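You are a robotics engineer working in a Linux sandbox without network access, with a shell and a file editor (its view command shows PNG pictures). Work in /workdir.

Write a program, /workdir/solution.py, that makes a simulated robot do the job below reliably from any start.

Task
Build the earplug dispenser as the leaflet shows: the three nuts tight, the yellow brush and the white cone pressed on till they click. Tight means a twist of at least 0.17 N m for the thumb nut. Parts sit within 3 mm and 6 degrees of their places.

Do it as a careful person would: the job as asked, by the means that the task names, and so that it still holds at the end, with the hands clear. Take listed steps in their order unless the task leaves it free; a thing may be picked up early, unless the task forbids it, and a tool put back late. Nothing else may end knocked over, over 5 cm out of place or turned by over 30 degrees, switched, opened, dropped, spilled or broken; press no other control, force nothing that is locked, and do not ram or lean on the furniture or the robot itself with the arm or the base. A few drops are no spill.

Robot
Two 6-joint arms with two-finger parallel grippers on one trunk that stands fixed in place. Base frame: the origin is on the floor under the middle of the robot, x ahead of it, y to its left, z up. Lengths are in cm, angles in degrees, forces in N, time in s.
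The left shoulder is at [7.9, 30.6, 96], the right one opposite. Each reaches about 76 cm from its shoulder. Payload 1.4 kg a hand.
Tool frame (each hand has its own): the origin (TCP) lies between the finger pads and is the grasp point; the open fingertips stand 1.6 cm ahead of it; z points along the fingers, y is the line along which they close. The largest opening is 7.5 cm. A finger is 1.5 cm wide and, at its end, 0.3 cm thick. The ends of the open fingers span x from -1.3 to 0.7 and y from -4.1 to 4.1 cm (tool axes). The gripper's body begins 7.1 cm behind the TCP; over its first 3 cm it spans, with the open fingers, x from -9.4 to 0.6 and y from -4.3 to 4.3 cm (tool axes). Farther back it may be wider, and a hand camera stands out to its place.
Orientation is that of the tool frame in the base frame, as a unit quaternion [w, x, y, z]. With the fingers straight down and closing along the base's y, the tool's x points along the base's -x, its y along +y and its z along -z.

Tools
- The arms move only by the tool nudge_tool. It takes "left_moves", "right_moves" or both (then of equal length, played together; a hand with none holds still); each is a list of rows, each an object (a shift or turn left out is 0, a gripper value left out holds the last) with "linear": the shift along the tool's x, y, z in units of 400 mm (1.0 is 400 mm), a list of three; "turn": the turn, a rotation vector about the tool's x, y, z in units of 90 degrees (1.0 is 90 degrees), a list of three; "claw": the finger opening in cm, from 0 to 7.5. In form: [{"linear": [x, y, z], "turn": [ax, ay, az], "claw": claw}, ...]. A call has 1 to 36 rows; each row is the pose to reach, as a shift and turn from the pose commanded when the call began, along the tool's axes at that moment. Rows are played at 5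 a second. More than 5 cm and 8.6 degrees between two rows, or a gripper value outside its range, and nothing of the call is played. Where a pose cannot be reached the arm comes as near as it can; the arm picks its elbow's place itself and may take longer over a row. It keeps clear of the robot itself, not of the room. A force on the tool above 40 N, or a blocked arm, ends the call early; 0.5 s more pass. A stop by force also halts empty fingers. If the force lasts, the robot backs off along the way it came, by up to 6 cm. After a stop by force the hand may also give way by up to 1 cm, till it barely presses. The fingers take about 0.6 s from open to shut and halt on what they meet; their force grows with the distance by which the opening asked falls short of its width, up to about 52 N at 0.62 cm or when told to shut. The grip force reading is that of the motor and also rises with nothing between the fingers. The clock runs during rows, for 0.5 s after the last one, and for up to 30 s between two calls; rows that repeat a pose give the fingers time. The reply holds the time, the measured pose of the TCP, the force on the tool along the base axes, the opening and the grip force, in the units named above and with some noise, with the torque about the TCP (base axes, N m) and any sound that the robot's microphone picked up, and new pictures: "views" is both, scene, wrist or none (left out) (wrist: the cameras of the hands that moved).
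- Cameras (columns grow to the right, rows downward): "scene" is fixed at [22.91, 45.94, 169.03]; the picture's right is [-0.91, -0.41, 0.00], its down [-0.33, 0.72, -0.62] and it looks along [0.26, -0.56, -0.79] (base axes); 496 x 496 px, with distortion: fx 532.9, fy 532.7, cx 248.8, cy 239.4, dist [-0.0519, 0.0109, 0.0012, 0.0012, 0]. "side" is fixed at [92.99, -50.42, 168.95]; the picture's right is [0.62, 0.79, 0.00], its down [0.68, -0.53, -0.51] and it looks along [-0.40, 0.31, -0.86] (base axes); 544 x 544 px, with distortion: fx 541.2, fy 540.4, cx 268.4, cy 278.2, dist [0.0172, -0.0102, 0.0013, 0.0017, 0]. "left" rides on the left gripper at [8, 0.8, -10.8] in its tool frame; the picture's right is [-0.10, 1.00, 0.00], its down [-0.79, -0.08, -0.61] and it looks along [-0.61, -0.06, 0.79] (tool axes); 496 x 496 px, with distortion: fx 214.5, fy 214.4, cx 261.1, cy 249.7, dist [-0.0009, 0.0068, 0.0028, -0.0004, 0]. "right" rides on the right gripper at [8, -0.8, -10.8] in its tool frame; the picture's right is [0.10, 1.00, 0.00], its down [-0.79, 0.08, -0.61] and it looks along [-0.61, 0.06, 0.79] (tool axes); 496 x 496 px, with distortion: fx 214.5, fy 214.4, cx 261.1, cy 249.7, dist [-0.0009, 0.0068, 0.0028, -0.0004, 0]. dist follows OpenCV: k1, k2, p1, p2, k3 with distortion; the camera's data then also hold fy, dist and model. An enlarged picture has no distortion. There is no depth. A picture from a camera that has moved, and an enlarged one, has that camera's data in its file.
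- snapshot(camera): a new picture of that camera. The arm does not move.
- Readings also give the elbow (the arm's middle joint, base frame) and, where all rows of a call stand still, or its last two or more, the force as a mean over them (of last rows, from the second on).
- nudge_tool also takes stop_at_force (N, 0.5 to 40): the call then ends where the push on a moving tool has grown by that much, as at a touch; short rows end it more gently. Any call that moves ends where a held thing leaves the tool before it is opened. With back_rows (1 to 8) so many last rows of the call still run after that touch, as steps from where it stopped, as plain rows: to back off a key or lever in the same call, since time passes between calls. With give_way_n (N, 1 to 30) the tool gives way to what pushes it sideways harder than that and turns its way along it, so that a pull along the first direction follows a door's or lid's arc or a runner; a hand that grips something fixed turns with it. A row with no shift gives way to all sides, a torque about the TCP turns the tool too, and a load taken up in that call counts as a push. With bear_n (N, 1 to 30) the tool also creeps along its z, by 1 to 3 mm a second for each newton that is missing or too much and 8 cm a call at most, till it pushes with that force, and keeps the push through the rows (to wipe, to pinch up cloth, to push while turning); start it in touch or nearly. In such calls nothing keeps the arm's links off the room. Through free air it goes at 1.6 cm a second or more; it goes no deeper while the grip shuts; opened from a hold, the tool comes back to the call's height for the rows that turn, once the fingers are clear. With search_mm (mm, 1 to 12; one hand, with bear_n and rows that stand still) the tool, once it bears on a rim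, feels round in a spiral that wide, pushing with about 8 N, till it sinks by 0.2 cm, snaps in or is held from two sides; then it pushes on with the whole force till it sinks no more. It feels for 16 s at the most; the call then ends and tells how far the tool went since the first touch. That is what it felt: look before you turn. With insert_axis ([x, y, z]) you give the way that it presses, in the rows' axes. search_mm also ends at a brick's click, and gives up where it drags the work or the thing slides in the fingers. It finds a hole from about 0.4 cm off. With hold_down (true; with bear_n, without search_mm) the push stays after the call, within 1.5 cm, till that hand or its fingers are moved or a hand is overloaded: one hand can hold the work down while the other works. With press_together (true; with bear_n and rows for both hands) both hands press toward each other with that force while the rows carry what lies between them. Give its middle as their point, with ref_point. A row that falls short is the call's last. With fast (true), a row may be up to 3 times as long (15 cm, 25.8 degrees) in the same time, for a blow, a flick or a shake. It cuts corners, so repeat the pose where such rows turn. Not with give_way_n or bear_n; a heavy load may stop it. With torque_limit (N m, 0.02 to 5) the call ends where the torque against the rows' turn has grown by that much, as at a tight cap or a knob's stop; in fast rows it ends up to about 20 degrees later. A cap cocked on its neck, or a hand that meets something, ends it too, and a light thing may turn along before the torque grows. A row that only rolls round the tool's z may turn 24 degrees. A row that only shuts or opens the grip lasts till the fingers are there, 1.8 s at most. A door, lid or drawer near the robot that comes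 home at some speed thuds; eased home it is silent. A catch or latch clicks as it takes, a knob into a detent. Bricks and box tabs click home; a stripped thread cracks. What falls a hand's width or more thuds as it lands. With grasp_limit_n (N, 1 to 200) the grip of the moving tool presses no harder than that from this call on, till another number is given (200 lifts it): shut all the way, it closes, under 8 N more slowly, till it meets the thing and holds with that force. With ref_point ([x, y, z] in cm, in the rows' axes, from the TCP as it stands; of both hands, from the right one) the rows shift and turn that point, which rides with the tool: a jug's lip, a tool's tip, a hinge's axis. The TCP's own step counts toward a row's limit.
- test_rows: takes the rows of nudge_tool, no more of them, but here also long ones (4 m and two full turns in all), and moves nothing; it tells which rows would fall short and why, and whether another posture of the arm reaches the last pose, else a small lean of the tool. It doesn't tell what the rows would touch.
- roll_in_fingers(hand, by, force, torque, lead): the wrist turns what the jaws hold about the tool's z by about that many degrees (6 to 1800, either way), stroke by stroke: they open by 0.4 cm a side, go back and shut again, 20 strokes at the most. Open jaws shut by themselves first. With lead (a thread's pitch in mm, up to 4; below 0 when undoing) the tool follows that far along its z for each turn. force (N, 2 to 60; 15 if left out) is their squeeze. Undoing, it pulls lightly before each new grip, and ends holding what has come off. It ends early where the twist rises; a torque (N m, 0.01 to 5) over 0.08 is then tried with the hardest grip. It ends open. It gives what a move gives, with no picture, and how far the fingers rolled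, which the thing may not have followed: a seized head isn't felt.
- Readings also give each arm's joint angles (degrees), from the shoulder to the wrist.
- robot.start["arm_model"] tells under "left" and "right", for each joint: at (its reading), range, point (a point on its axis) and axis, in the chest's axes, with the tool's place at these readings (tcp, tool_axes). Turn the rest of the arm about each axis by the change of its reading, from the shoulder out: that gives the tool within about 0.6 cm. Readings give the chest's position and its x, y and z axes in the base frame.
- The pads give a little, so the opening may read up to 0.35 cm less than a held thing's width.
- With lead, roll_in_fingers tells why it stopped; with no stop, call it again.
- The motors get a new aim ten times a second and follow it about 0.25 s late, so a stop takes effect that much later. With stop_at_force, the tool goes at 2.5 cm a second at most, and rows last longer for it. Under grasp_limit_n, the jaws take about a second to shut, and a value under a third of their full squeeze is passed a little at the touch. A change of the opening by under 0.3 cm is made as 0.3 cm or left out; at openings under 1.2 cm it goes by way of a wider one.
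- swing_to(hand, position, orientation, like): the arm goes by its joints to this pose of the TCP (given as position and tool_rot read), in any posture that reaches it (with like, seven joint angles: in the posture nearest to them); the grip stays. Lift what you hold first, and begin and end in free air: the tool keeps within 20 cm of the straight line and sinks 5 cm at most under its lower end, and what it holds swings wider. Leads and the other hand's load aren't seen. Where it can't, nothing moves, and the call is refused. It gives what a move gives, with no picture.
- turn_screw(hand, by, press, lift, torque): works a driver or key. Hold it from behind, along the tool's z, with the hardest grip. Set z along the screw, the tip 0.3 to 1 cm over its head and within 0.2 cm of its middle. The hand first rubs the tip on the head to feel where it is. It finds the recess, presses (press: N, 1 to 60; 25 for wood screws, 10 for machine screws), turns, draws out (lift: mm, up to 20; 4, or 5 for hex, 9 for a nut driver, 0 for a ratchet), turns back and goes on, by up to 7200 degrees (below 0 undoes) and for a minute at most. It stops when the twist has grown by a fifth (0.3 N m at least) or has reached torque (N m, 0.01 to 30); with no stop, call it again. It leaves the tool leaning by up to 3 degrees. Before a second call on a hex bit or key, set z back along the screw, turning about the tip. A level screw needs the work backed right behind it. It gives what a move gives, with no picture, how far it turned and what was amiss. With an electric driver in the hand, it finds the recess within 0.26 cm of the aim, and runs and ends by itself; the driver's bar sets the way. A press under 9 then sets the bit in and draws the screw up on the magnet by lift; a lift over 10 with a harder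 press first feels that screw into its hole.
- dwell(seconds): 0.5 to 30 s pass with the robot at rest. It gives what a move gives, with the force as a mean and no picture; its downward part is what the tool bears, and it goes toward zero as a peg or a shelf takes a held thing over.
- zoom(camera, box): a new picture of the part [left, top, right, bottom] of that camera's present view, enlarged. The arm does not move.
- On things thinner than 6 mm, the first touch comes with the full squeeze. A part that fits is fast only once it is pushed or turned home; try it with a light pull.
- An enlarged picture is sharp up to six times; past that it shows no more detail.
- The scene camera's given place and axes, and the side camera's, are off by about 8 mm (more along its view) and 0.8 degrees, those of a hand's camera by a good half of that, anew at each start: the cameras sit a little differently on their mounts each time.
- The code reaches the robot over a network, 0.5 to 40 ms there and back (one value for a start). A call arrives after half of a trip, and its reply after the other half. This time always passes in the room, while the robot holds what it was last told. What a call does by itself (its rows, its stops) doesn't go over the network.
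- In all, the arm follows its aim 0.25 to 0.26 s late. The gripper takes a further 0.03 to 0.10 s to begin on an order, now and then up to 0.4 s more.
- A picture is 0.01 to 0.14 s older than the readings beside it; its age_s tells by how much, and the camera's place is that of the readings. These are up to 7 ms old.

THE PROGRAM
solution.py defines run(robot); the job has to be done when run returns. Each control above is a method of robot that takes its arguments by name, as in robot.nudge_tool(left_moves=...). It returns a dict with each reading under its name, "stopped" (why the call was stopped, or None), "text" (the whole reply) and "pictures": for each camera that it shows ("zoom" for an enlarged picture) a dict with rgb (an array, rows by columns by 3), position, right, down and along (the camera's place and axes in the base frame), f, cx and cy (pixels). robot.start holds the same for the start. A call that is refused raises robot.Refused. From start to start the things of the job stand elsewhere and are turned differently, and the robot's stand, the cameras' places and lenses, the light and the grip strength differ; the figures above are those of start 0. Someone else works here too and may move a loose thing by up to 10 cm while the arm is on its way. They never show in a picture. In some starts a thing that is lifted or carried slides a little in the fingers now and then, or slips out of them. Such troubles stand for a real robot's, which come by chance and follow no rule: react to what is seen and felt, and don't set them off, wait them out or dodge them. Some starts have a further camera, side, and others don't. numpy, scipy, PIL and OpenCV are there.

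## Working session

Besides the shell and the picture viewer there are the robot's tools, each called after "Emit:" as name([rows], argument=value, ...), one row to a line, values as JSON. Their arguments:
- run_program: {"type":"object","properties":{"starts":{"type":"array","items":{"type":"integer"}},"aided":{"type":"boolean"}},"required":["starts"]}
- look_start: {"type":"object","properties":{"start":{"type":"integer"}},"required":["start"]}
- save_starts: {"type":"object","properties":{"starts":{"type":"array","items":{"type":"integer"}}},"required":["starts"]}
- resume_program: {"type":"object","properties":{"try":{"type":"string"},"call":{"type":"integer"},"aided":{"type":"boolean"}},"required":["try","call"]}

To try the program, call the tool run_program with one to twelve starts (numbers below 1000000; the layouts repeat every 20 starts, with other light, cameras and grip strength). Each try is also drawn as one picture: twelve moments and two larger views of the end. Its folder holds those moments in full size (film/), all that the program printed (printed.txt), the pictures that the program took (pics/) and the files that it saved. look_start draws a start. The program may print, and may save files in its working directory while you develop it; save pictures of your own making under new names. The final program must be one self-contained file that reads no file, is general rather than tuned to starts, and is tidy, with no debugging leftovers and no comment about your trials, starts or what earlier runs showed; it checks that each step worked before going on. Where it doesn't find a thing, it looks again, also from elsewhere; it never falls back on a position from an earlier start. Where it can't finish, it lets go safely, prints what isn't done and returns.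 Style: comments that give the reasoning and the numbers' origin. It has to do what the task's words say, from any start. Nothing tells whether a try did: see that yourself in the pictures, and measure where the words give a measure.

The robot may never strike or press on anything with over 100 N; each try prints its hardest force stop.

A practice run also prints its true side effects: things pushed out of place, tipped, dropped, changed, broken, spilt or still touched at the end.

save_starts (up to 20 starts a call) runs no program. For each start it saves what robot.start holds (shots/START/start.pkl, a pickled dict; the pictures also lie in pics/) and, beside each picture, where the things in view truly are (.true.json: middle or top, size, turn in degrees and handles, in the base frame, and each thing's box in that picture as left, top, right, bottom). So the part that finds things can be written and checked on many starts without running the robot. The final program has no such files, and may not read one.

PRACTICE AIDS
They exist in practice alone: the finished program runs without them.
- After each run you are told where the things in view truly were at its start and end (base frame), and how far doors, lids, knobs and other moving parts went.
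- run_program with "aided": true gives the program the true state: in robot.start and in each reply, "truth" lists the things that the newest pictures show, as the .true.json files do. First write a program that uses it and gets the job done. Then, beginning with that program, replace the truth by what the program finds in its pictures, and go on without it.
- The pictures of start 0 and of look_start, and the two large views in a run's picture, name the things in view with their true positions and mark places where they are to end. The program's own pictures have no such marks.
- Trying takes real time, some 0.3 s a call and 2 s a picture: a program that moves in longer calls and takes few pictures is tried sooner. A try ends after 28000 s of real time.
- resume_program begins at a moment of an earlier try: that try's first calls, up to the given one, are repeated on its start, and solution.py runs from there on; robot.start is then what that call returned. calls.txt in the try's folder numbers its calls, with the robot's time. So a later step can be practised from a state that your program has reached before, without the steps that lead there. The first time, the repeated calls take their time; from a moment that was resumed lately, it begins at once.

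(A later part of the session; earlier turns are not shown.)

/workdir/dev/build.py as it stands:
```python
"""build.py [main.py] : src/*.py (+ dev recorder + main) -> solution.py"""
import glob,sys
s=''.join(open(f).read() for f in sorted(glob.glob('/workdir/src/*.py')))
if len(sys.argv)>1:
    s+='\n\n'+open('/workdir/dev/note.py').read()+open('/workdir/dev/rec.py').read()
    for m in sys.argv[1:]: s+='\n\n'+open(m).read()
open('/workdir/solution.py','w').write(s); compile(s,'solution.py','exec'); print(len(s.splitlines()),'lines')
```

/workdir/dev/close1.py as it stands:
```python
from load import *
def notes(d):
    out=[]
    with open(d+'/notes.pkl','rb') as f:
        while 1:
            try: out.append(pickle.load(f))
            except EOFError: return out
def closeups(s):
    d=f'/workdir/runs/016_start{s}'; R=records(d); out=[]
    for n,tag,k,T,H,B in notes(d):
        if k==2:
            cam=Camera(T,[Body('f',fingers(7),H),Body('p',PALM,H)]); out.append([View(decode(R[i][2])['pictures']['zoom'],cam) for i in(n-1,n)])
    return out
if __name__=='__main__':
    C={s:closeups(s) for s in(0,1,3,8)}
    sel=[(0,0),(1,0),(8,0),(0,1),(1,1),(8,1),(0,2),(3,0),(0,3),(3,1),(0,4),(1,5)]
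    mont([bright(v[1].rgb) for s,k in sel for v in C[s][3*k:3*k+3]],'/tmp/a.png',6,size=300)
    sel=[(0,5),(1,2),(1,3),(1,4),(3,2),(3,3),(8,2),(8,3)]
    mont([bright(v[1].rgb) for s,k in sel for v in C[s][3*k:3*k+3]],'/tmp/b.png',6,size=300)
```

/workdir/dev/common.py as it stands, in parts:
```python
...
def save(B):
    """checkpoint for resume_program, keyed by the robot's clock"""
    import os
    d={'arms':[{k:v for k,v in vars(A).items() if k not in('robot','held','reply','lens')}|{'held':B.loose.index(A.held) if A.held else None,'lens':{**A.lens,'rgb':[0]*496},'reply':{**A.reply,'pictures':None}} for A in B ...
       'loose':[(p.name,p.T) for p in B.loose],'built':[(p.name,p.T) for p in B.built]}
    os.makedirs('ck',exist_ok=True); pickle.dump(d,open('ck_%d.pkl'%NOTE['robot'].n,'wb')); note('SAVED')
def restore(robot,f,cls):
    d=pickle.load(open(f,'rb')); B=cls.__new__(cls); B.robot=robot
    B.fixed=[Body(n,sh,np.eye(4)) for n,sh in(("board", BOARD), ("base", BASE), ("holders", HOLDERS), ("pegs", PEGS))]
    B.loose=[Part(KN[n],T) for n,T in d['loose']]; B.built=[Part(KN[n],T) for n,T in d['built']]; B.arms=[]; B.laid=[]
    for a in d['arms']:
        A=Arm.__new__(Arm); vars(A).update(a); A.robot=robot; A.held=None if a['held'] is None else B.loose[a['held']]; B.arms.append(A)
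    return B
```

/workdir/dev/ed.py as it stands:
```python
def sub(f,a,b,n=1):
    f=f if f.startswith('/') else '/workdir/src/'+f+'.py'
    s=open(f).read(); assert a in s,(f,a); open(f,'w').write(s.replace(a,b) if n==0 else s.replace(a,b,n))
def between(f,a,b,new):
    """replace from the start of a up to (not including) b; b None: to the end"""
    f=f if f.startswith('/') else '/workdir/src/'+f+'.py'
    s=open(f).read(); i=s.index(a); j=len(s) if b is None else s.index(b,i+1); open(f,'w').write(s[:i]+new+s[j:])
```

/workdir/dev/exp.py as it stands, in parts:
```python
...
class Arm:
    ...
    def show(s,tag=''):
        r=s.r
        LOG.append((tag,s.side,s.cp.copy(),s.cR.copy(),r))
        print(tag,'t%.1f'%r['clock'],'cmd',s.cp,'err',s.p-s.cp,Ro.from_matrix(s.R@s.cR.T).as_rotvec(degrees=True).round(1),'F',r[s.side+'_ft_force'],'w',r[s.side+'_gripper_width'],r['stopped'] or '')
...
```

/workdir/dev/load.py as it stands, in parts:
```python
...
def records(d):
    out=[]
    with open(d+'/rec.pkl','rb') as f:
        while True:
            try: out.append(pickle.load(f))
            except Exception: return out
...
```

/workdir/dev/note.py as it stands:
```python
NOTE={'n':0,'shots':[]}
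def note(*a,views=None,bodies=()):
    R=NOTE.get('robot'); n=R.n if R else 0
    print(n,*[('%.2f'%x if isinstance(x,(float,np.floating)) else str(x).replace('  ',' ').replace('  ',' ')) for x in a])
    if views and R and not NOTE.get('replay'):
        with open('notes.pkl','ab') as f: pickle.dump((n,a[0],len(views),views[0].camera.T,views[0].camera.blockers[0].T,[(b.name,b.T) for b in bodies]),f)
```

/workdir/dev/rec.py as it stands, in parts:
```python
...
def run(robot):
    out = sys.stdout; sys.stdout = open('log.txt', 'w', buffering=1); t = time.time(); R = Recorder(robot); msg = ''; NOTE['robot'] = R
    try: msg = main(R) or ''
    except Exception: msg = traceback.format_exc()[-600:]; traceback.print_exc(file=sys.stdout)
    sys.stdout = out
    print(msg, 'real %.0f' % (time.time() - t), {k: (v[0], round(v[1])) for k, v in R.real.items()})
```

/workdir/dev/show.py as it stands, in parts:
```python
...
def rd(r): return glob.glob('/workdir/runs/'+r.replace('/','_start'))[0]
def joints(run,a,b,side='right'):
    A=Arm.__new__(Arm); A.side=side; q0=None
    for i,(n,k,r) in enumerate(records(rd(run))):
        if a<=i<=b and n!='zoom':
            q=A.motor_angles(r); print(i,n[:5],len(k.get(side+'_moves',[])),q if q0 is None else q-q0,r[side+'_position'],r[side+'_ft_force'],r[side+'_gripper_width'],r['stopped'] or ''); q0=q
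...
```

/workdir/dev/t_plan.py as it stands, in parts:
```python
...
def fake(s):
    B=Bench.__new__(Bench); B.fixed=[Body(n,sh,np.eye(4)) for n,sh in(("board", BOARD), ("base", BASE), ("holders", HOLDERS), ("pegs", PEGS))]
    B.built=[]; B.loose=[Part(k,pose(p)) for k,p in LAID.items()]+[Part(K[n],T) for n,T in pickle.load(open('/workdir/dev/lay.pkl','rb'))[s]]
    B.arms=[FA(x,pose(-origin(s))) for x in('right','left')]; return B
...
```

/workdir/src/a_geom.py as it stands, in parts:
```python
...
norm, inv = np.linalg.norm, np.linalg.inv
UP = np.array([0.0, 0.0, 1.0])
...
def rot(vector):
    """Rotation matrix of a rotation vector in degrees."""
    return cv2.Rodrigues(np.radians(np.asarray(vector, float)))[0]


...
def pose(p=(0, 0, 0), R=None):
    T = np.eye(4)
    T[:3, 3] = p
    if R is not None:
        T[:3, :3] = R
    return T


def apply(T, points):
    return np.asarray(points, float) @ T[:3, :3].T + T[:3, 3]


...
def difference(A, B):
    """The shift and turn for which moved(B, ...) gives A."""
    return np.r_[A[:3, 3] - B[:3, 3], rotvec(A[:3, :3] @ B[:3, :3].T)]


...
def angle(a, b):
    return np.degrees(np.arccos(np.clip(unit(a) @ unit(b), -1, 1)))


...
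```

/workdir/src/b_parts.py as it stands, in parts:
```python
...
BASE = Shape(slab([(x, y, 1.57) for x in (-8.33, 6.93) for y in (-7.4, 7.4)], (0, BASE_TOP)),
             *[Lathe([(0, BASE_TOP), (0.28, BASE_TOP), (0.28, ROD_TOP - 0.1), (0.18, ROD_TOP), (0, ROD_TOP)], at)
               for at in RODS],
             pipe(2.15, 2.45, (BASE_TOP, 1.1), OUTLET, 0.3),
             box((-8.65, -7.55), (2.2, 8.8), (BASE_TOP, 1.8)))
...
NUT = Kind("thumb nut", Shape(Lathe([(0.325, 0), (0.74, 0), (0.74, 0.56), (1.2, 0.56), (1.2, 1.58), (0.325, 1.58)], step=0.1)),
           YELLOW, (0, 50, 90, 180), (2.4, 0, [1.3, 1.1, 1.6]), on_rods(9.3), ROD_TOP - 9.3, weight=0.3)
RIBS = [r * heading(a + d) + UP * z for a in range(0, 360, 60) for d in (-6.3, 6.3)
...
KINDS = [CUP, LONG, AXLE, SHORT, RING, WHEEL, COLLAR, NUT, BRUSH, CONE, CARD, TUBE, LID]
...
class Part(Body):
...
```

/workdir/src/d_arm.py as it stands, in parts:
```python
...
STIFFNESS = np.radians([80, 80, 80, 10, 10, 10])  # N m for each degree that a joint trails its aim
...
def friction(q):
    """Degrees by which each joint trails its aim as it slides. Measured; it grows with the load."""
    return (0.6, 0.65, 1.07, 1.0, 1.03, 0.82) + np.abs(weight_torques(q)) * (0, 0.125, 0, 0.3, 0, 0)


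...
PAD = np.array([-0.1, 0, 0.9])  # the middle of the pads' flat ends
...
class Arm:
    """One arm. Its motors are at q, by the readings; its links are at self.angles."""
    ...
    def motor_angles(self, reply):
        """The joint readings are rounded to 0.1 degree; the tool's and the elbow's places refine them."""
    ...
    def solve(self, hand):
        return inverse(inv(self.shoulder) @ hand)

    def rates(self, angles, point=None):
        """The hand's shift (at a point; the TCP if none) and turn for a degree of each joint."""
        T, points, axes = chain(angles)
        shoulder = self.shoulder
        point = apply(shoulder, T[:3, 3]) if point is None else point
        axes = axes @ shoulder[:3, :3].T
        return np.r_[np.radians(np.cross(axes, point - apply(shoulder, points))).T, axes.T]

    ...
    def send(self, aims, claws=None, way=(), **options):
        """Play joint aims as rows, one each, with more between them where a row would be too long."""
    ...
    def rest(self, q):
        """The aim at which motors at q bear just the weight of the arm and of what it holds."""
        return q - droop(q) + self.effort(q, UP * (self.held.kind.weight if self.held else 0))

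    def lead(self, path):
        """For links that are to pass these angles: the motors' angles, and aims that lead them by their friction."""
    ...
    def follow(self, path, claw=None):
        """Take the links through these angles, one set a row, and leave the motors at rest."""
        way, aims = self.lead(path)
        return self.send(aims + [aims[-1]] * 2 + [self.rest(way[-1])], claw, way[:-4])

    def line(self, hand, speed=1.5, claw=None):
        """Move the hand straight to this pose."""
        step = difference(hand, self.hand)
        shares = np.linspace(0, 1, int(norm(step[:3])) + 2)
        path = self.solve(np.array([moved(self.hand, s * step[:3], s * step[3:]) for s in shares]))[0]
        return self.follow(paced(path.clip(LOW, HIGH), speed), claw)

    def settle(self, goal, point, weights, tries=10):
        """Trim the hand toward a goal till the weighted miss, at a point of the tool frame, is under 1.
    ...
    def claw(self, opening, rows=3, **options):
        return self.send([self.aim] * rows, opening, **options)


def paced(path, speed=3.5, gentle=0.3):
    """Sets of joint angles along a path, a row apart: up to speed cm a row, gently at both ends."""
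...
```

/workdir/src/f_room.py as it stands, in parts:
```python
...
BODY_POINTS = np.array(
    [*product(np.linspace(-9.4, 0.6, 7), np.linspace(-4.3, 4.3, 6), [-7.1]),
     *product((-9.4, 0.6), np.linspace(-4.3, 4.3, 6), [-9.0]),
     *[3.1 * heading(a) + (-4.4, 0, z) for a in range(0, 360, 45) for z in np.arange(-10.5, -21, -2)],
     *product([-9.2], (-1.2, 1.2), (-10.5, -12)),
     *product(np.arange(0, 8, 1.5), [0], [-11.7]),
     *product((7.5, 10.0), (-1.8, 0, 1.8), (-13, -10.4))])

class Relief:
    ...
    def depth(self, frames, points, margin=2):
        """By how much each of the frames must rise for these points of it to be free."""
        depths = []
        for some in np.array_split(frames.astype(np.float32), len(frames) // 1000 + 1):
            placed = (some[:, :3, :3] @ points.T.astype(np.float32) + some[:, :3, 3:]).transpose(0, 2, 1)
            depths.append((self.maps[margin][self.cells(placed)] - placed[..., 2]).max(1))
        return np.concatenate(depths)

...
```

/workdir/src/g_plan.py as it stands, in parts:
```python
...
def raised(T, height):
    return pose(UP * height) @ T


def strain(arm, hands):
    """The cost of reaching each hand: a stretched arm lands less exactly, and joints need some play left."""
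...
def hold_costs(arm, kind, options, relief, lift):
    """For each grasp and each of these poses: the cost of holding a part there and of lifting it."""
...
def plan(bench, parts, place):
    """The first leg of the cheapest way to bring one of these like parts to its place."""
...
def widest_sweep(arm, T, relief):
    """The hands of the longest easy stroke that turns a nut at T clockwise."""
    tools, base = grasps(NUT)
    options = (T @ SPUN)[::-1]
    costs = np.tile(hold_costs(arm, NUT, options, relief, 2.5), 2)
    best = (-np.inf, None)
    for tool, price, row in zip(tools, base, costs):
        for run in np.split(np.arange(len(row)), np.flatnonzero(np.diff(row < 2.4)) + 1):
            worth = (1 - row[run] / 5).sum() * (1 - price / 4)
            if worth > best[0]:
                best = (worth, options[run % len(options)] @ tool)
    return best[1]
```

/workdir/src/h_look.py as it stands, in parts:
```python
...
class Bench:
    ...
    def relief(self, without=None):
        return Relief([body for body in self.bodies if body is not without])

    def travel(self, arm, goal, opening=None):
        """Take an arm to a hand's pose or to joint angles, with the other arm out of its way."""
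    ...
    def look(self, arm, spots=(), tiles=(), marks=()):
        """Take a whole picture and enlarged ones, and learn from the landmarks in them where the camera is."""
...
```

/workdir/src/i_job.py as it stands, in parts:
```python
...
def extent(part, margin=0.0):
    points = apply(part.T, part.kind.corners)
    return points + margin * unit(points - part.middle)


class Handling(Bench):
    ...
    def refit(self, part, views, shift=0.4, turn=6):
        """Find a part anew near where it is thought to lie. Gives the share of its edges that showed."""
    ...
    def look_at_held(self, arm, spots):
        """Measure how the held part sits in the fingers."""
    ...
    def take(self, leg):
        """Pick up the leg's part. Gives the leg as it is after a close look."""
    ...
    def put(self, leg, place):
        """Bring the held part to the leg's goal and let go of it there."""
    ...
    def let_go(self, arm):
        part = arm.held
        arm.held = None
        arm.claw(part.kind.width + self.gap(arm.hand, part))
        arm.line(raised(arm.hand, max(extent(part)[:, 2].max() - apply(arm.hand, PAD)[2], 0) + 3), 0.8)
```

```bash
cd /workdir/dev && cat > /tmp/t.py <<'EOF'
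import sys; sys.path.insert(0,'/workdir/dev')
from show import *
R=records(rd('019/1')); A=Arm.__new__(Arm); A.side='right'; rng=np.random.default_rng(0); Q={i:A.motor_angles(r) for i,(n,k,r) in enumerate(R) if n!='zoom'}
for i0,st in((25,2),(73,1),(98,2),(146,1)):
    own=[];oth=[]
    for k in range(24):
        j=[1,3,4,0,2,5][k%6]; d=np.eye(6)[j]*rng.uniform(.2,.8)*(1 if k//6%2 else -1); e=(Q[i0+st*(k+1)]-Q[i0+st*k]-d)*np.sign(d[j]); own.append(e[j]); e[j]=0; oth.append(e)
    print(i0,Q[i0],'\n',np.array(own).reshape(4,6)[:,np.argsort([1,3,4,0,2,5])].T.round(2).tolist(),np.sqrt((np.array(oth)**2).mean(0)))
EOF
python /tmp/t.py; grep settle ../runs/017*/log.txt | awk '{n[$3]++; s[$3]+=$4} END{for(k in n) print k,n[k],s[k]/n[k]}' | sort -n | tr '\n' ';'; grep -h -E 'LEG|sink' ../runs/017_start3/log.txt | cut -c1-70
```

```text
25 [ -0.47  46.77 -26.    20.1    1.61  -0.3 ] 
 [[0.02, 0.12, -0.07, -0.03], [-0.21, 0.65, 0.48, -0.06], [0.56, -0.51, -0.34, -0.31], [-0.27, -0.35, -0.05, -0.14], [-0.12, -0.14, -0.45, 0.07], [-0.05, -0.2, -0.43, -0.19]] [0.03 0.02 0.05 0.04 0.04 0.02]
73 [  0.18  46.7  -27.19  20.32   1.89  -0.6 ] 
 [[-0.07, -0.09, -0.17, 0.05], [-0.48, 0.28, -0.37, 0.35], [-0.29, 0.23, 0.67, 0.39], [0.55, -0.4, -0.15, -0.2], [0.12, -0.08, -0.02, -0.23], [-0.09, -0.38, -0.4, -0.28]] [0.07 0.04 0.07 0.03 0.05 0.02]
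98 [ -0.62  65.81 -58.24  35.46   1.41  -0.2 ] 
 [[-0.01, 0.07, -0.06, -0.05], [0.03, -1.63, 0.24, 1.16], [1.98, 0.27, 0.39, -1.0], [-0.53, 0.64, 0.78, -0.71], [-0.37, -0.27, -0.04, -0.32], [-0.13, -0.23, -0.3, -0.26]] [0.02 0.72 0.87 0.54 0.02 0.03]
146 [ -0.39  62.98 -66.59  32.22   1.3   -0.1 ] 
 [[0.11, -0.06, 0.04, 0.02], [-0.18, -0.47, -0.1, 0.0], [-1.82, -0.61, -0.75, -0.4], [0.39, 1.11, -0.49, -0.76], [0.07, -0.05, -0.23, -0.12], [-0.39, -0.27, -0.24, -0.28]] [0.06 0.74 1.56 0.68 0.05 0.05]
0 37 0.634324;1 27 0.794074;2 19 0.887368;3 17 0.983529;4 10 1.001;5 5 1.226;6 12 1.7275;7 5 1.124;8 3 1.31;9 1 0.62;10 5 2.096;40 LEG cup right 0.00 True 31.10
61 sink -0.23 [-0.06 0.04 0.07 -0.52 1.1 -0.01] [-3.3, -0.7, 0.4]
65 LEG long sleeve right 0.80 True 89.90
91 sink -0.24 [ 0.12 0.04 10.04 0.2 -1.57 0.11] [-1.2, -0.7, -0.1]
92 sink -0.63 [ 0.09 0.1 9.65 0.16 -1.34 0.16] [-0.6, 0.5, -0.4]
99 LEG long sleeve right 1.09 True 144.10
117 sink -0.15 [ 0.15 0.03 10.13 0.03 -0.04 0.12] [-1.4, 0.5, 0.0]
118 sink -0.47 [0.18 0.1 9.81 0.05 0.1 0.22] [-2.0, -1.3, -0.3]
125 LEG long sleeve left 4.00 False 189.50
152 sink -0.14 [-0.05 -0.04 -0.14 1.25 2.02 0. ] [1.4, -1.0, -0.4]
156 LEG long sleeve right 0.00 True 201.60
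187 sink -0.79 [ 0.03 0.05 9.49 -0.77 1.44 -0.16] [0.6, -0.1, -0.1]
192 LEG axle plate right 0.30 True 306.40
222 sink -1.10 [-0.07 -0.09 4.68 -0.91 1.44 0. ] [-1.3, 0.5, -1.2]
227 LEG short sleeve right 0.01 True 352.40
252 sink -0.01 [-0. 0. 5.27 -0.58 0.95 0.11] [-3.2, -1.1, -0.3]
253 sink -0.17 [ 0.16 0.08 5.11 -0.68 0.79 0.22] [-1.4, -0.6, -0.9]
254 sink -0.94 [ 0.2 0.09 4.34 -0.73 1.1 0.22] [-1.7, -1.1, 0.4]
259 LEG short sleeve right 0.00 True 400.80
287 sink -0.52 [ 0.07 0.08 4.76 -1.48 2.35 -0.22] [-0.8, -0.2, -0.3]
294 LEG short sleeve right 8.70 True 455.20
323 sink -0.79 [ 0.13 0.07 4.5 -0.88 2.67 0.71] [-0.1, 0.1, -0.6]
330 LEG glide ring right 2.02 True 509.40
355 sink -0.08 [-0.03 -0.02 3.32 -0.81 0.92 -0.35] [-3.1, -1.2, 0.2]
356 sink -0.08 [ 0.1 -0.01 3.32 -0.78 0.77 -0.37] [-2.1, -0.5, 0.7]
357 sink -0.22 [ 0.44 0.04 3.18 -0.69 0.4 -0.42] [-1.3, -0.1, 1.1]
358 sink -0.33 [ 0.61 0.13 3.07 -0.54 0.1 -0.34] [-3.1, 0.4, 0.2]
369 sink -0.07 [-0.05 0.08 3.33 -0.77 1.24 0.17] [0.2, -0.4, -0.1]
370 sink -0.10 [-0.06 0.1 3.3 -0.77 1.27 0.19] [-0.5, -0.3, 1.5]
371 sink -0.11 [-0.04 0.1 3.29 -0.77 1.25 0.18] [-1.3, 0.4, 0.5]
372 sink -0.13 [ 0.14 0.17 3.27 -0.58 0.87 0.12] [-3.4, -1.1, 1.6]
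379 sink -0.11 [ 0.05 -0. 3.29 -0.27 1.58 -1.06] [-3.9, -1.6, -0.6]
380 sink -0.09 [ 0.12 0.05 3.31 -0.23 1.51 -1.03] [-3.0, -1.1, -0.4]
381 sink -0.10 [ 0.13 0.08 3.3 -0.22 1.46 -1. ] [-1.5, 0.5, 0.7]
382 sink -0.13 [ 0.17 0.07 3.27 -0.22 1.46 -1.02] [-2.6, -0.2, 1.0]
390 sink -0.10 [-0.05 0.03 3.3 -0.89 2.29 -0.49] [-1.1, -0.3, 0.6]
391 sink -0.11 [ 0.03 0.07 3.3 -0.83 2.1 -0.47] [-0.3, 0.1, 0.8]
392 sink -0.14 [ 0.18 0.1 3.26 -0.75 1.81 -0.48] [-2.6, -0.4, 2.1]
393 sink -1.21 [ 0.43 0.16 2.19 -0.78 1.8 -0.52] [-1.9, -0.7, -1.1]
400 LEG wheel left 4.06 False 607.20
429 sink 0.21 [ 0.06 -0.19 0.21 0.27 0.23 -0.35] [-0.5, 0.2, -0.9]
430 sink 0.03 [-0.01 -0.21 0.03 0.35 0.34 -0.4 ] [0.0, 0.0, -1.2]
434 LEG wheel right 0.05 True 613.50
452 sink -0.77 [-0.02 -0.01 2.03 -0.26 1.67 -0.25] [-1.7, -0.4, -1.8]
457 LEG collar plate right 0.07 True 702.00
484 sink -0.46 [ 0.01 0.05 1.84 -0.4 1.13 0.13] [-0.5, 0.2, -0.8]
```

```bash
cd /workdir
python - <<'EOF'
import sys; sys.path.insert(0,'dev')
from ed import *
sub('f_room','''     *product((7.5, 10.0), (-1.8, 0, 1.8), (-13, -10.4))])''','''     *[(x, y, z) for y in (-1.8, -0.6, 0.6, 1.8) for x, z in ((7.2, -11.3), (8.85, -10.1), (10.35, -12.2))]])''')
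sub('g_plan','''np.diff(row < 2.4)) + 1):
            worth = (1 - row[run] / 5).sum() * (1 - price / 4)
            if worth > best[0]:
                best = (worth, options[run % len(options)] @ tool)''','''np.diff(row < 4)) + 1):
            worth = (1 - row[run] / 6).sum() * (1 - price / 3)
            if worth > best[0]:
                best = (worth, options[run[1:-1] % len(options)] @ tool)''')
sub('g_plan','''    costs = np.tile(hold_costs(arm, NUT, options, relief, 2.5), 2)
''','''    costs, hands = hold_costs(arm, NUT, options, relief, 2.5), options @ tools[:, None]
    some = np.isfinite(costs)
    costs[some] += np.where((relief.depth(hands[some], BODY_POINTS) > -0.8) | (strain(arm, hands[some]) > 2), np.inf, 0)
    costs = np.tile(costs, 2)
''')
EOF
cat > /tmp/t.py <<'EOF'
import sys; sys.path.insert(0,'/workdir/dev')
from t_plan import *
for s in (8,6):
    B=fake(s)
    for k in KINDS[:7]:
        B.loose=[p for p in B.loose if p.kind is not k]; B.built+=[Part(k,pose(p)) for p in k.places]
    for pl in NUT.places:
        for A in B.arms[:1]:
            H=widest_sweep(A,pose(pl),B.relief())
            if H is not None: print(s,pl,A.side,5*(len(H)-1),round(angle(H[0][:3,2],-UP)),apply(H[0],(.5,0,1.6))[2].round(2),A.solve(H[[0,-1]])[0].round().tolist(),A.solve(H[[0,-1]])[1])
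        B.built.append(Part(NUT,pose(pl)))
EOF
python /tmp/t.py
cat > dev/m_nut2.py <<'EOF'
def extra(r): return [l for l in r['text'].split('\n') if not l.startswith(('clock','left_','right_','chest','right joints','left joints'))]
def main(robot):
    B=restore(robot,'/workdir/runs/017_start8/ck_443.pkl',Handling); k=NUT; pl=pose(NUT.places[2])
    L=plan(B,[p for p in B.loose if p.kind is k][:2],pl); L=B.take(L); A=L.arm; p=L.part; top=raised(pl,k.entry)
    S=widest_sweep(A,pl,B.relief(p)); note('sweep',len(S))
    L.goal=raised(L.goal,.7); B.put(L,pl); B.look_at_held(A,[extent(p,1)]); B.let_go(A); z=9.92
    def wrench(aim,sense):
        J=A.rates(A.angles,pl[:3,3]+UP); J[:3]=np.degrees(J[:3])/100
        return np.linalg.solve(J.T,(aim-A.rest(A.q)-friction(A.q)*sense)*STIFFNESS)
    slack=np.diag(1/np.array([.25,.25,.2,2,2,5]))
    for i in range(30):
        S2=raised(S,z-9.3)
        if i%3==0:
            m=len(S)//2; B.travel(A,raised(S2[m],2),4.4); V=B.look(A,[extent(p,1)]); p.T=raised(pl,z-9.3); B.refit(p,V[1:],.3,3); z=p.T[2,3]; note('NUT z',z); save(B); S2=raised(S,z-9.3)
        else: m=len(S)-1
        A.follow(paced(np.r_[[A.angles],A.solve(np.r_[raised(S2[m::-1],1.3),S2[:1]])[0]],4),4.4); A.settle(S2[0],PAD,slack,4)
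        A.claw(0,1,grasp_limit_n=12); H=A.hand; w=A.opening; f=A.reply['right_grip_force']
        path=paced(A.solve(np.array([pl@pose(R=rot(-UP*5*a))@inv(pl)@H for a in range(len(S))]))[0],3.5); way,aims=A.lead(path)
        r=A.send(aims+[aims[-1]]*2,None,way[:-3]); note('turn',w,f,difference(A.hand,H),wrench(aims[-1],np.sign(path[-1]-path[-2])),r['right_wrist_torque'],extra(r)); A.claw(3.2,1)
    save(B)
EOF
python dev/build.py dev/common.py dev/m_nut2.py
```

```text
8 (6.6, 0.0, 9.3) right 90 68 10.08 [[6.0, 60.0, -26.0, 1.0, 49.0, -28.0], [27.0, 61.0, -30.0, 5.0, -51.0, 30.0]] [-4.3  -3.57]
8 (-2.2, 6.2, 9.3) right 110 52 10.0 [[15.0, 57.0, -35.0, 40.0, 46.0, -53.0], [35.0, 56.0, -33.0, 38.0, -45.0, 52.0]] [-2.72 -2.95]
8 (-2.2, -6.2, 9.3) right 95 56 9.71 [[0.0, 51.0, -23.0, 40.0, 53.0, -64.0], [21.0, 36.0, 10.0, -4.0, -33.0, 26.0]] [ -4.91 -13.29]
6 (6.6, 0.0, 9.3) right 165 20 9.74 [[1.0, 46.0, -25.0, 67.0, 20.0, -83.0], [6.0, 47.0, -26.0, 68.0, -20.0, 86.0]] [-4.36 -4.18]
6 (-2.2, 6.2, 9.3) right 200 24 9.72 [[9.0, 33.0, -2.0, 66.0, 23.0, -107.0], [18.0, 32.0, -2.0, 65.0, -23.0, 104.0]] [-9.7  -9.96]
6 (-2.2, -6.2, 9.3) right 200 24 9.72 [[-10.0, 31.0, 1.0, 64.0, 23.0, -106.0], [-0.0, 31.0, 1.0, 65.0, -23.0, 106.0]] [-10.74 -10.71]
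1702 lines
```

Emit:
resume_program(try="017_start8", call=443)

```text
start 8: the program ran to its end; ended at 1229 s after 205 calls; force stops 0; side effects: dispenser cover is still touched; picture: runs/020_start8/film.png
truly, at the start (base frame, cm): catch cup middle [46.5, 3.0, 76.4], turned -90.0 degrees; long sleeve middle [60.1, 31.1, 76.2], turned -108.0 degrees; long sleeve middle [50.6, 31.5, 76.2], turned -86.0 degrees; long sleeve middle [40.0, 17.7, 76.2], turned 73.0 degrees; axle plate middle [62.6, 7.0, 77.1], turned -90.0 degrees; glide ring middle [54.0, 20.5, 76.2], turned -90.0 degrees; dosing wheel middle [65.0, 20.0, 77.5], turned -90.0 degrees; short sleeve middle [50.5, -25.5, 76.6], turned -90.0 degrees; short sleeve middle [50.5, -30.5, 76.6], turned -90.0 degrees; short sleeve middle [50.5, -35.5, 76.6], turned -90.0 degrees; collar plate middle [62.6, -30.5, 76.0], turned -90.0 degrees; hopper tube middle [69.8, -44.5, 79.1], turned -90.0 degrees; hopper lid middle [55.0, -44.5, 76.6], turned -90.0 degrees; sign card middle [45.0, -6.5, 77.2], turned -90.0 degrees; thumb nut middle [42.3, -21.4, 75.9], turned -150.0 degrees; thumb nut middle [43.6, -28.7, 75.9], turned -13.0 degrees
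truly, at the end (base frame, cm): catch cup middle [58.2, -12.4, 77.2], turned -111.0 degrees; long sleeve middle [58.8, -6.1, 78.1], turned -138.0 degrees; long sleeve middle [58.8, -18.4, 78.1], turned -151.0 degrees; long sleeve middle [67.6, -12.4, 78.1], turned 32.0 degrees; axle plate middle [62.6, -12.4, 82.3], turned -90.0 degrees; dosing wheel middle [61.0, -12.3, 83.9], turned -91.0 degrees; short sleeve middle [67.7, -12.3, 82.4], turned -80.0 degrees; short sleeve middle [58.9, -6.1, 82.4], turned -65.0 degrees; short sleeve middle [58.8, -18.5, 82.4], turned -75.0 degrees; collar plate middle [62.6, -12.2, 84.7], turned -90.0 degrees; hopper tube middle [69.8, -44.5, 79.1], turned -90.0 degrees; hopper lid middle [55.0, -44.5, 76.6], turned -90.0 degrees; sign card middle [45.0, -6.5, 77.2], turned -90.0 degrees; thumb nut middle [42.3, -21.4, 75.9], turned -150.0 degrees; thumb nut middle [58.8, -18.5, 85.2], turned 4.0 degrees; thumb nut middle [44.8, -35.5, 75.9], turned -90.0 degrees
 real 1128 {'nudge_tool': (177, 1090), 'zoom': (28, 26)}
```

```bash
cd /workdir && grep -v -E ' look|settle|NUT z' runs/020*/log.txt | cut -c1-170
```

```text
3 refit thumb nut 0.90 [-17.49 -16.74 0.07] 0.04
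8 took thumb nut right 2.24 53.30 [-0.1 0.02 0.08 -0.17 -0.09 -0.16]
9 sweep 22
12 held thumb nut 0.69 [-0.07 -0. 0.03 -0.12 0.75 0.1 ] [0.04 0.03 0.01 0.27 0.24 0.1 ]
15 held thumb nut 0.70 [-0.05 -0. 0.07 0.05 -0.18 -0.04] [0.04 0.03 0.01 0.24 0.25 0.1 ]
19 sink -0.72 [-0.04 0.04 0.36 -0.01 1.39 -0.8 ] [-0.4, 0.6, -0.7]
20 down -0.02 [ 0.01 0.03 -0.02 -0.17 0.38 0.01] [3.9, 1.1, 2.9]
22 held thumb nut 0.72 [ 0.03 0. -0.04 0.17 -0.28 -0.14] [0.04 0.03 0.01 0.24 0.22 0.1 ]
27 refit thumb nut 0.72 [-2.26 -6.2 9.91] 1.45
27 SAVED
31 turn 2.33 9.50 [ -0.45 1.17 -0.11 -1.51 -0.8 -105.12] [-0.61 -0.83 0.1 0.3 -0.12 0.2 ] [0.0, 0.02, 0.07] []
36 turn 2.33 12.70 [ -0.38 1.04 -0.1 -1.73 -0.8 -105.1 ] [-4.14 -2.74 -0.3 0.48 -0.98 0.83] [-0.01, 0.05, 0.05] []
41 turn 2.31 12.80 [ -0.36 0.89 -0.11 -1.13 -0.34 -104.87] [ 2. 1.49 0.13 -0.02 0.46 -0.46] [-0.07, 0.06, 0.07] []
45 refit thumb nut 0.66 [-2.24 -6.21 9.84] 0.24
45 SAVED
49 turn 2.30 11.90 [ -0.48 1.18 -0.07 -1.01 -0.83 -104.94] [ 1.53 0.89 0.75 0.19 0.59 -0.39] [-0.02, 0.04, 0.08] []
53 turn 2.33 13.90 [ -0.4  1.03 -0.13 -1.07 -0.47 -104.89] [ 0.03 0.37 0.41 0.14 0.14 -0.14] [-0.03, -0.01, 0.08] []
58 turn 2.31 13.40 [ -0.41 0.97 -0.12 -1.09 -0.58 -104.93] [ 1.42 0.8 0.48 0.12 0.44 -0.32] [-0.08, 0.04, 0.08] []
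62 refit thumb nut 0.68 [-2.27 -6.23 9.72] 1.31
62 SAVED
66 turn 2.31 13.60 [ -0.52 1.25 -0.13 -0.85 -0.69 -104.95] [ 3.63 2.08 0.98 0.07 1.07 -0.78] [-0.05, 0.07, 0.08] []
71 turn 2.35 13.10 [ -0.45 1.1 -0.13 -0.89 -0.54 -104.79] [ 1.55 1.59 0.88 0.08 0.63 -0.55] [-0.09, 0.04, 0.09] []
76 turn 2.31 13.80 [ -0.39 0.97 -0.09 -0.9 -0.21 -104.72] [ 0.82 1.18 0.13 -0.01 0.24 -0.36] [-0.08, 0.03, 0.12] []
80 refit thumb nut 0.73 [-1.88 -6.05 9.61] 1.76
80 SAVED
84 turn 2.31 13.20 [ -0.43 1.09 -0.11 -1.02 -0.35 -104.86] [ 0.29 0.51 0.21 0.09 0.13 -0.17] [-0.04, 0.09, 0.08] []
90 turn 2.35 14.10 [ -0.44 1.13 -0.1 -1.31 -0.46 -104.98] [-3.65 -1.9 -0.13 0.32 -0.8 0.62] [0.0, 0.05, 0.1] []
95 turn 2.31 13.10 [ -0.42 0.95 -0.1 -1.11 -0.4 -105.04] [-3.34 -1.72 -0.07 0.28 -0.72 0.56] [-0.04, 0.0, 0.06] []
99 refit thumb nut 0.79 [-1.9 -6.06 9.54] 0.73
99 SAVED
103 turn 2.31 11.90 [ -0.41 0.96 -0.08 -1.15 -0.38 -104.9 ] [-0.89 -0.46 -0.12 0.16 -0.23 0.13] [-0.08, 0.1, 0.08] []
107 turn 2.33 13.30 [ -0.44 1.  -0.09 -0.75 -0.29 -104.92] [-0.67 0.43 0.32 0.08 -0.01 -0.09] [-0.08, 0.08, 0.08] []
112 turn 2.31 13.60 [ -0.44 1.04 -0.1 -0.65 -0.24 -105.01] [-0.21 0.74 0.33 0.03 0.08 -0.16] [0.03, 0.09, 0.07] []
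116 refit thumb nut 0.77 [-2.11 -6.19 9.45] 1.35
116 SAVED
121 turn 2.31 13.00 [ -0.41 1.09 -0.1 -1.05 -0.68 -105.13] [-1.22 -0.27 0.48 0.24 -0.08 0.1 ] [-0.09, 0.06, 0.06] []
125 turn 2.33 13.70 [ -0.38 0.94 -0.1 -0.9 -0.55 -104.94] [ 0.96 1.26 0.62 0.08 0.43 -0.39] [-0.09, 0.05, 0.11] []
130 turn 2.31 13.20 [ -0.51 1.1 -0.09 -1.  -0.49 -104.73] [ 2.4 2.34 0.58 -0.02 0.74 -0.74] [-0.05, 0.04, 0.11] []
134 refit thumb nut 0.72 [-1.99 -6.1 9.38] 0.87
134 SAVED
138 turn 2.30 11.90 [ -0.37 0.92 -0.11 -1.02 -0.73 -105.04] [-0.41 0.49 0.78 0.21 0.21 -0.16] [-0.07, -0.02, 0.08] []
145 turn 2.33 13.70 [ -0.37 0.95 -0.12 -0.9 -0.49 -105.08] [-0.43 0.48 0.54 0.13 0.1 -0.11] [-0.1, -0.01, 0.09] []
150 turn 2.30 13.20 [ -0.17 0.95 -0.03 -0.05 -0.33 -105.08] [-1.95 1.57 0.92 -0.01 0.03 -0.27] [-0.04, 0.01, 0.14] []
154 refit thumb nut 0.79 [-2.25 -6.23 9.34] 0.87
154 SAVED
158 turn 2.33 13.70 [ -0.07 0.82 -0.06 0.13 -0.61 -105.46] [-2.53 0.91 1.52 0.14 0.08 -0.09] [-0.03, 0.02, 0.14] []
164 turn 2.33 12.90 [ -0.13 0.82 -0.03 -0.39 -0.64 -104.94] [-0.75 2.02 1.17 0.07 0.38 -0.51] [-0.03, 0.02, 0.17] []
168 turn 2.33 13.60 [ -0.2  0.85 -0.05 -0.24 -0.44 -105.09] [ 1.19 2.38 0.93 -0.06 0.63 -0.62] [0.01, 0.01, 0.18] []
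172 refit thumb nut 0.78 [-2.21 -6.22 9.33] 0.88
172 SAVED
176 turn 2.35 13.30 [ -0.14 0.91 0.04 -0.2 -0.63 -104.97] [ 1.19 3.16 1.03 -0.07 0.76 -0.84] [-0.02, 0.02, 0.16] []
181 turn 2.33 13.60 [ -0.3  1.  -0.09 -0.36 -0.59 -105.23] [-2.66 0.04 1.09 0.21 -0.12 0.09] [-0.04, 0.06, 0.13] []
187 turn 2.33 13.10 [ -0.28 0.89 -0.03 -0.54 -0.47 -105.21] [-3.24 -0.59 0.31 0.19 -0.5 0.31] [0.01, 0.0, 0.16] []
191 refit thumb nut 0.74 [-2.18 -6.21 9.33] 1.12
191 SAVED
195 turn 2.35 14.00 [ -0.12 0.88 -0.04 -0.52 -0.67 -105.64] [-6.91 -1.69 0.6 0.32 -1.13 0.83] [-0.02, 0.02, 0.14] []
199 turn 2.33 13.00 [ -0.24 0.89 -0.03 -1.02 -0.75 -105.42] [-3.74 -0.48 0.26 0.23 -0.6 0.37] [-0.01, 0.02, 0.14] []
204 turn 2.33 12.80 [ 0.  0.64 0.01 -0.57 -0.79 -105.61] [-1.81 1.28 0.63 0.07 -0.04 -0.11] [-0.02, 0.03, 0.15] []
205 SAVED
```

```bash
cd /workdir
python - <<'EOF'
import sys; sys.path.insert(0,'dev')
from ed import *
sub('g_plan','''    costs = np.tile(costs, 2)
''','''    # The fingertips cover the nut's head and no more, which keeps them off the collar beside it.
    costs[np.abs(tools[:, 2] @ (0.5, 0, 1.6, 1) - 0.75) > 0.12] = np.inf
    costs = np.tile(costs, 2)
''')
sub('g_plan','hold_costs(arm, NUT, options, relief, 2.5)','hold_costs(arm, NUT, options, relief, 1.5)')
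sub('b_parts','[1.3, 1.1, 1.6]','[1.3, 1.15, 1.6]')
EOF
cat > dev/m_nut3.py <<'EOF'
def extra(r): return [l for l in r['text'].split('\n') if not l.startswith(('clock','left_','right_','chest','right joints','left joints'))]
def main(robot):
    B=restore(robot,'/workdir/runs/017_start8/ck_443.pkl',Handling); k=NUT; pl=pose(NUT.places[1])
    L=plan(B,[p for p in B.loose if p.kind is k][1:2],pl); L=B.take(L); A=L.arm; p=L.part
    L.goal=raised(L.goal,.7); B.put(L,pl); B.let_go(A); z=.62; A=B.arms[0]; p.T=raised(pl,z)
    S=widest_sweep(A,pl,B.relief(p)); note('sweep',len(S)); m=len(S)//2
    def yaw():
        T=robot.snapshot(camera='right')['truth']; return [(t['centre'],t['yaw']) for t in T if t['name']=='thumb nut' and t['centre'][2]>80 or t['name']=='axle plate']
    B.travel(A,raised(S[m],z+2),4.4); B.look(A,[extent(p,1)]); B.travel(A,raised(S[0],z+2),4.4); A.line(raised(S[0],z))
    n=int(5*(len(S)-1)/8)+2; u=np.r_[0,.5,np.arange(1.5,n-1),n-1]/(n-1)
    arc=np.array([pl@pose(R=rot(-UP*5*(len(S)-1)*a))@inv(pl)@S[0] for a in u]); total=0
    while total<2500:
        H=A.hand; e0=apply(H,PAD)-apply(raised(S[0],z),PAD); t=A.reply['clock']
        way,aims=A.lead(A.solve(raised(arc[1:],z))[0]); r=A.send([A.aim]+aims+[aims[-1]],0,way,grasp_limit_n=20); total+=5*(len(S)-1); z=max(.62-total/3600,0)
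        e1=apply(A.hand,PAD)-apply(raised(S[-1],z),PAD)
        back=np.r_[raised(arc[-1:],z+.7),raised(arc[-2::-1],z+1.2),raised(arc[:1],z+.5),raised(arc[:1],z)]
        way,aims=A.lead(A.solve(back)[0]); aims=[A.aim]+aims+[aims[-1],A.rest(way[-1])]; A.send(aims,[3,3,3,3]+[3.8]*(len(aims)-4),way)
        note('turn',total,e0,e1,r['right_grip_force'],r['right_wrist_torque'],r['right_ft_force'],extra(r),A.reply['clock']-t,yaw() if total>1800 else '')
    save(B); j=m-2; A.follow(paced(np.r_[[A.angles],A.solve(np.r_[raised(S[:j],1.3),S[j:j+1]])[0]],4),3.1)
    for grip in(20,32,200,200):
        A.line(S[j]); A.settle(S[j],PAD,np.diag(1/np.array([.15,.15,.15,2,2,5])),4); A.claw(0,1,grasp_limit_n=grip); H=A.hand; o=[]
        path=A.solve(np.array([pl@pose(R=rot(-UP*1.5*a))@inv(pl)@H for a in range(1,11)]))[0]; way,aims=A.lead(path)
        for a in aims:
            r=A.send([a]); o.append((difference(A.hand,H)[5],r['right_wrist_torque'][2]))
            if extra(r): note(extra(r))
        o.append((0,robot.dwell(seconds=2)['right_wrist_torque'][2]))
        note('grip',grip,r['right_grip_force'],yaw(),'\n',np.array(o).T); A.send([A.rest(A.q)]); A.claw(3,1); note(yaw())
    for lim in(.15,.3):
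        A.line(S[j]); A.claw(0,1); H=A.hand; way,aims=A.lead(A.solve(np.array([pl@pose(R=rot(-UP*1*a))@inv(pl)@H for a in range(1,25)]))[0])
        r=A.send(aims,torque_limit=lim); note(lim,difference(A.hand,H),r['right_wrist_torque'],extra(r),yaw()); A.claw(3,1)
EOF
python dev/build.py dev/common.py dev/m_nut3.py
```

```text
1714 lines
```

Emit:
resume_program(try="017_start8", call=443, aided=true)

```text
start 8: the program ran to its end; ended at 1143 s after 174 calls; force stops 0; side effects: none; picture: runs/021_start8/film.png
truly, at the start (base frame, cm): catch cup middle [46.5, 3.0, 76.4], turned -90.0 degrees; long sleeve middle [60.1, 31.1, 76.2], turned -108.0 degrees; long sleeve middle [50.6, 31.5, 76.2], turned -86.0 degrees; long sleeve middle [40.0, 17.7, 76.2], turned 73.0 degrees; axle plate middle [62.6, 7.0, 77.1], turned -90.0 degrees; glide ring middle [54.0, 20.5, 76.2], turned -90.0 degrees; dosing wheel middle [65.0, 20.0, 77.5], turned -90.0 degrees; short sleeve middle [50.5, -25.5, 76.6], turned -90.0 degrees; short sleeve middle [50.5, -30.5, 76.6], turned -90.0 degrees; short sleeve middle [50.5, -35.5, 76.6], turned -90.0 degrees; collar plate middle [62.6, -30.5, 76.0], turned -90.0 degrees; hopper tube middle [69.8, -44.5, 79.1], turned -90.0 degrees; hopper lid middle [55.0, -44.5, 76.6], turned -90.0 degrees; sign card middle [45.0, -6.5, 77.2], turned -90.0 degrees; thumb nut middle [42.3, -21.4, 75.9], turned -150.0 degrees; thumb nut middle [43.6, -28.7, 75.9], turned -13.0 degrees
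truly, at the end (base frame, cm): catch cup middle [58.4, -11.9, 77.2], turned -112.0 degrees; long sleeve middle [59.1, -5.7, 78.1], turned -139.0 degrees; long sleeve middle [58.9, -18.0, 78.1], turned -152.0 degrees; long sleeve middle [67.7, -12.1, 78.1], turned 30.0 degrees; axle plate middle [62.8, -12.0, 82.3], turned -92.0 degrees; dosing wheel middle [61.2, -12.0, 83.9], turned -93.0 degrees; short sleeve middle [67.8, -12.1, 82.4], turned -81.0 degrees; short sleeve middle [59.2, -5.7, 82.4], turned -66.0 degrees; short sleeve middle [58.9, -18.0, 82.4], turned -76.0 degrees; collar plate middle [62.8, -12.0, 84.7], turned -92.0 degrees; hopper tube middle [69.8, -44.5, 79.1], turned -90.0 degrees; hopper lid middle [55.0, -44.5, 76.6], turned -90.0 degrees; sign card middle [45.0, -6.5, 77.2], turned -90.0 degrees; thumb nut middle [42.3, -21.4, 75.9], turned -150.0 degrees; thumb nut middle [75.7, -4.4, 75.2], turned 176.0 degrees; thumb nut middle [44.8, -35.5, 75.9], turned -90.0 degrees
 real 1026 {'nudge_tool': (145, 958), 'zoom': (8, 7), 'snapshot': (17, 17), 'dwell': (4, 40)}
```

```bash
cd /workdir && grep -v -E ' look|settle|NUT z' runs/021*/log.txt | cut -c1-330 | tail -n +7
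```

```text
21 sink -0.24 [ 0.44 -0.24 0.84 0.27 0.21 0.29] [-1.7, 1.5, -0.8]
22 sink -0.70 [ 0.46 -0.42 0.38 0.1 -0.06 0.18] [-0.1, -0.7, 0.1]
23 down 0.51 [ 0.35 -0.45 0.51 -0.85 -1.44 0.09] [4.5, -2.8, -2.9]
24 down 0.55 [ 0.41 -0.33 0.55 -0.89 -1.41 0.11] [3.8, -3.1, -2.2]
25 down 0.55 [ 0.46 -0.26 0.55 -0.89 -1.43 0.02] [4.1, -3.0, -1.9]
27 sweep 22
35 turn 105 [ 0.16 0.01 -0. ] [1.17 0.5 1.3 ] 35.50 [-0.01, -0.04, 0.12] [-3.5, -4.9, 1.3] [] 14.10 
37 turn 210 [ 0.51 -0.16 0.05] [-0.05 -0.08 -0.07] 22.20 [0.05, 0.0, 0.11] [-5.0, -5.8, 0.6] [] 11.60 
39 turn 315 [ 0.53 -0.11 0.28] [-0. -0.09 -0. ] 22.00 [0.03, 0.01, 0.07] [-6.1, -5.6, 0.9] [] 11.80 
41 turn 420 [ 0.47 -0.06 0.03] [ 0.03 -0.03 -0.08] 21.90 [-0.01, 0.05, 0.1] [-4.5, -5.7, -0.4] [] 11.50 
43 turn 525 [ 0.57 -0.06 0.07] [-0.1 -0.01 -0.16] 22.00 [0.08, -0.03, 0.11] [-5.2, -5.5, 0.1] [] 11.90 
45 turn 630 [ 0.5 -0.11 -0.04] [-0.04 -0.03 -0.2 ] 22.30 [0.0, 0.02, 0.05] [-5.6, -5.3, -0.2] [] 11.70 
47 turn 735 [ 0.49 -0.1 0.06] [-0.09 0.02 -0.26] 21.80 [0.06, 0.05, 0.09] [-5.3, -5.5, 0.1] [] 11.70 
49 turn 840 [ 0.5 -0.09 0.09] [-0.01 0. -0.06] 21.80 [0.07, -0.02, 0.12] [-4.1, -6.6, 0.4] [] 11.70 
51 turn 945 [ 0.26 -0.2 -0.19] [-0.15 0.04 -0.24] 22.20 [0.04, 0.05, 0.1] [-4.8, -4.9, -1.1] [] 11.50 
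53 turn 1050 [ 0.39 -0.15 0.05] [-0.01 -0. -0.04] 22.80 [0.07, 0.0, 0.09] [-5.2, -5.5, -0.4] [] 11.40 
55 turn 1155 [ 0.48 -0.04 -0.23] [-0.04 0.08 -0.34] 22.10 [0.02, 0.02, 0.09] [-4.8, -5.6, -0.4] [] 11.50 
57 turn 1260 [ 0.4 -0.06 -0.25] [-0.06 0.08 -0.21] 22.10 [0.05, -0.05, 0.09] [-5.3, -5.3, 0.8] [] 11.50 
59 turn 1365 [ 0.6 0. -0.04] [ 0.07 0.09 -0.13] 22.10 [0.05, -0.02, 0.1] [-5.1, -5.0, 0.0] [] 11.90 
61 turn 1470 [ 0.4 -0.15 0.01] [ 0.03 0.06 -0.05] 22.40 [0.03, -0.01, 0.11] [-5.9, -5.1, 0.0] [] 11.50 
63 turn 1575 [ 0.44 -0.13 -0.26] [ 0.04 0.09 -0.16] 22.20 [0.04, 0.01, 0.09] [-5.4, -5.9, -0.4] [] 11.70 
65 turn 1680 [ 0.62 -0.14 0.02] [ 0.07 0.06 -0.17] 22.10 [0.05, -0.04, 0.1] [-4.9, -5.6, 0.6] [] 11.50 
67 turn 1785 [ 0.68 -0.14 0.08] [ 0.02 0.09 -0.07] 22.80 [0.03, 0.01, 0.09] [-5.9, -5.7, 0.6] [] 11.80 
70 turn 1890 [ 0.73 -0.1 0.07] [ 0.03 0.12 -0.09] 22.40 [0.1, 0.02, 0.06] [-5.3, -4.9, 0.5] [] 11.30 [([62.8, -12.0, 82.3], -91.0)]
73 turn 1995 [ 0.56 -0.15 0.16] [ 0. 0.16 -0.01] 22.40 [0.0, 0.01, 0.1] [-5.3, -5.7, -0.5] [] 11.70 [([62.8, -12.0, 82.3], -91.0)]
76 turn 2100 [ 0.47 -0.1 0.09] [ 0.08 0.13 -0.01] 22.40 [0.03, 0.03, 0.09] [-4.9, -5.0, -0.3] [] 11.90 [([62.8, -12.0, 82.3], -91.0)]
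79 turn 2205 [ 0.36 -0.1 -0.23] [ 0.01 0.17 -0.29] 22.60 [0.1, 0.03, 0.11] [-5.3, -5.2, 0.4] [] 11.30 [([62.8, -12.0, 82.3], -91.0)]
82 turn 2310 [ 0.67 -0.1 -0.09] [ 0.07 0.16 -0.23] 22.10 [0.05, 0.01, 0.1] [-5.1, -5.7, 0.0] [] 11.90 [([62.8, -12.0, 82.3], -91.0)]
85 turn 2415 [0.52 0.01 0.1 ] [ 0.14 0.11 -0.07] 22.20 [-0.03, 0.03, 0.11] [-4.0, -4.5, 0.1] [] 11.50 [([62.8, -12.0, 82.3], -91.0)]
88 turn 2520 [ 0.42 0.02 -0.02] [ 0.07 0.18 -0.11] 22.10 [0.06, 0.0, 0.07] [-5.9, -6.3, 0.8] [] 12.00 [([62.8, -12.0, 82.3], -91.0)]
88 SAVED
105 grip 20 21.30 [([62.8, -12.0, 82.3], -91.0)] 
 [[ -0.88 -2.59 -4.21 -5.57 -7.4 -8.48 -10.42 -11.59 -13.13 -14.72 0. ]
 [ 0.11 0.11 0.1 0.08 0.1 0.09 0.07 0.08 0.08 0.11 0.08]]
108 [([62.8, -12.0, 82.3], -91.0)]
125 grip 32 32.50 [([62.8, -12.0, 82.3], -91.0)] 
 [[ -0.69 -2.41 -3.89 -5.42 -6.99 -8.59 -10.27 -11.49 -13.41 -14.58 0. ]
 [ 0.1 0.11 0.1 0.09 0.04 0.1 0.1 0.1 0.1 0.16 0.16]]
128 [([62.8, -12.0, 82.3], -91.0)]
143 grip 200 52.30 [([62.8, -12.0, 82.3], -91.0)] 
 [[ -0.89 -2.74 -4.06 -5.73 -6.88 -8.53 -10.04 -11.7 -12.8 -14.34 0. ]
 [ 0.19 0.16 0.15 0.14 0.11 0.08 0.05 0.12 0.17 0.14 0.09]]
146 [([62.8, -12.0, 82.3], -92.0)]
161 grip 200 52.30 [([62.8, -12.0, 82.3], -92.0)] 
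 [[ -1.19 -2.45 -3.95 -5.96 -7.23 -8.54 -9.93 -11.73 -13.02 -14.51 0. ]
 [ 0.11 0.12 0.14 0.09 0.1 0.04 0.09 0.09 0.12 0.14 0.14]]
164 [([62.8, -12.0, 82.3], -92.0)]
168 0.15 [ -0.24 0.49 -0.11 0.03 0.32 -23.67] [0.13, -0.04, 0.15] [] [([62.8, -12.0, 82.3], -92.0)]
173 0.30 [ -0.19 0.45 -0.11 -0.04 -0.02 -23.42] [-0.08, -0.04, 0.09] [] [([62.8, -12.0, 82.3], -92.0)]
```

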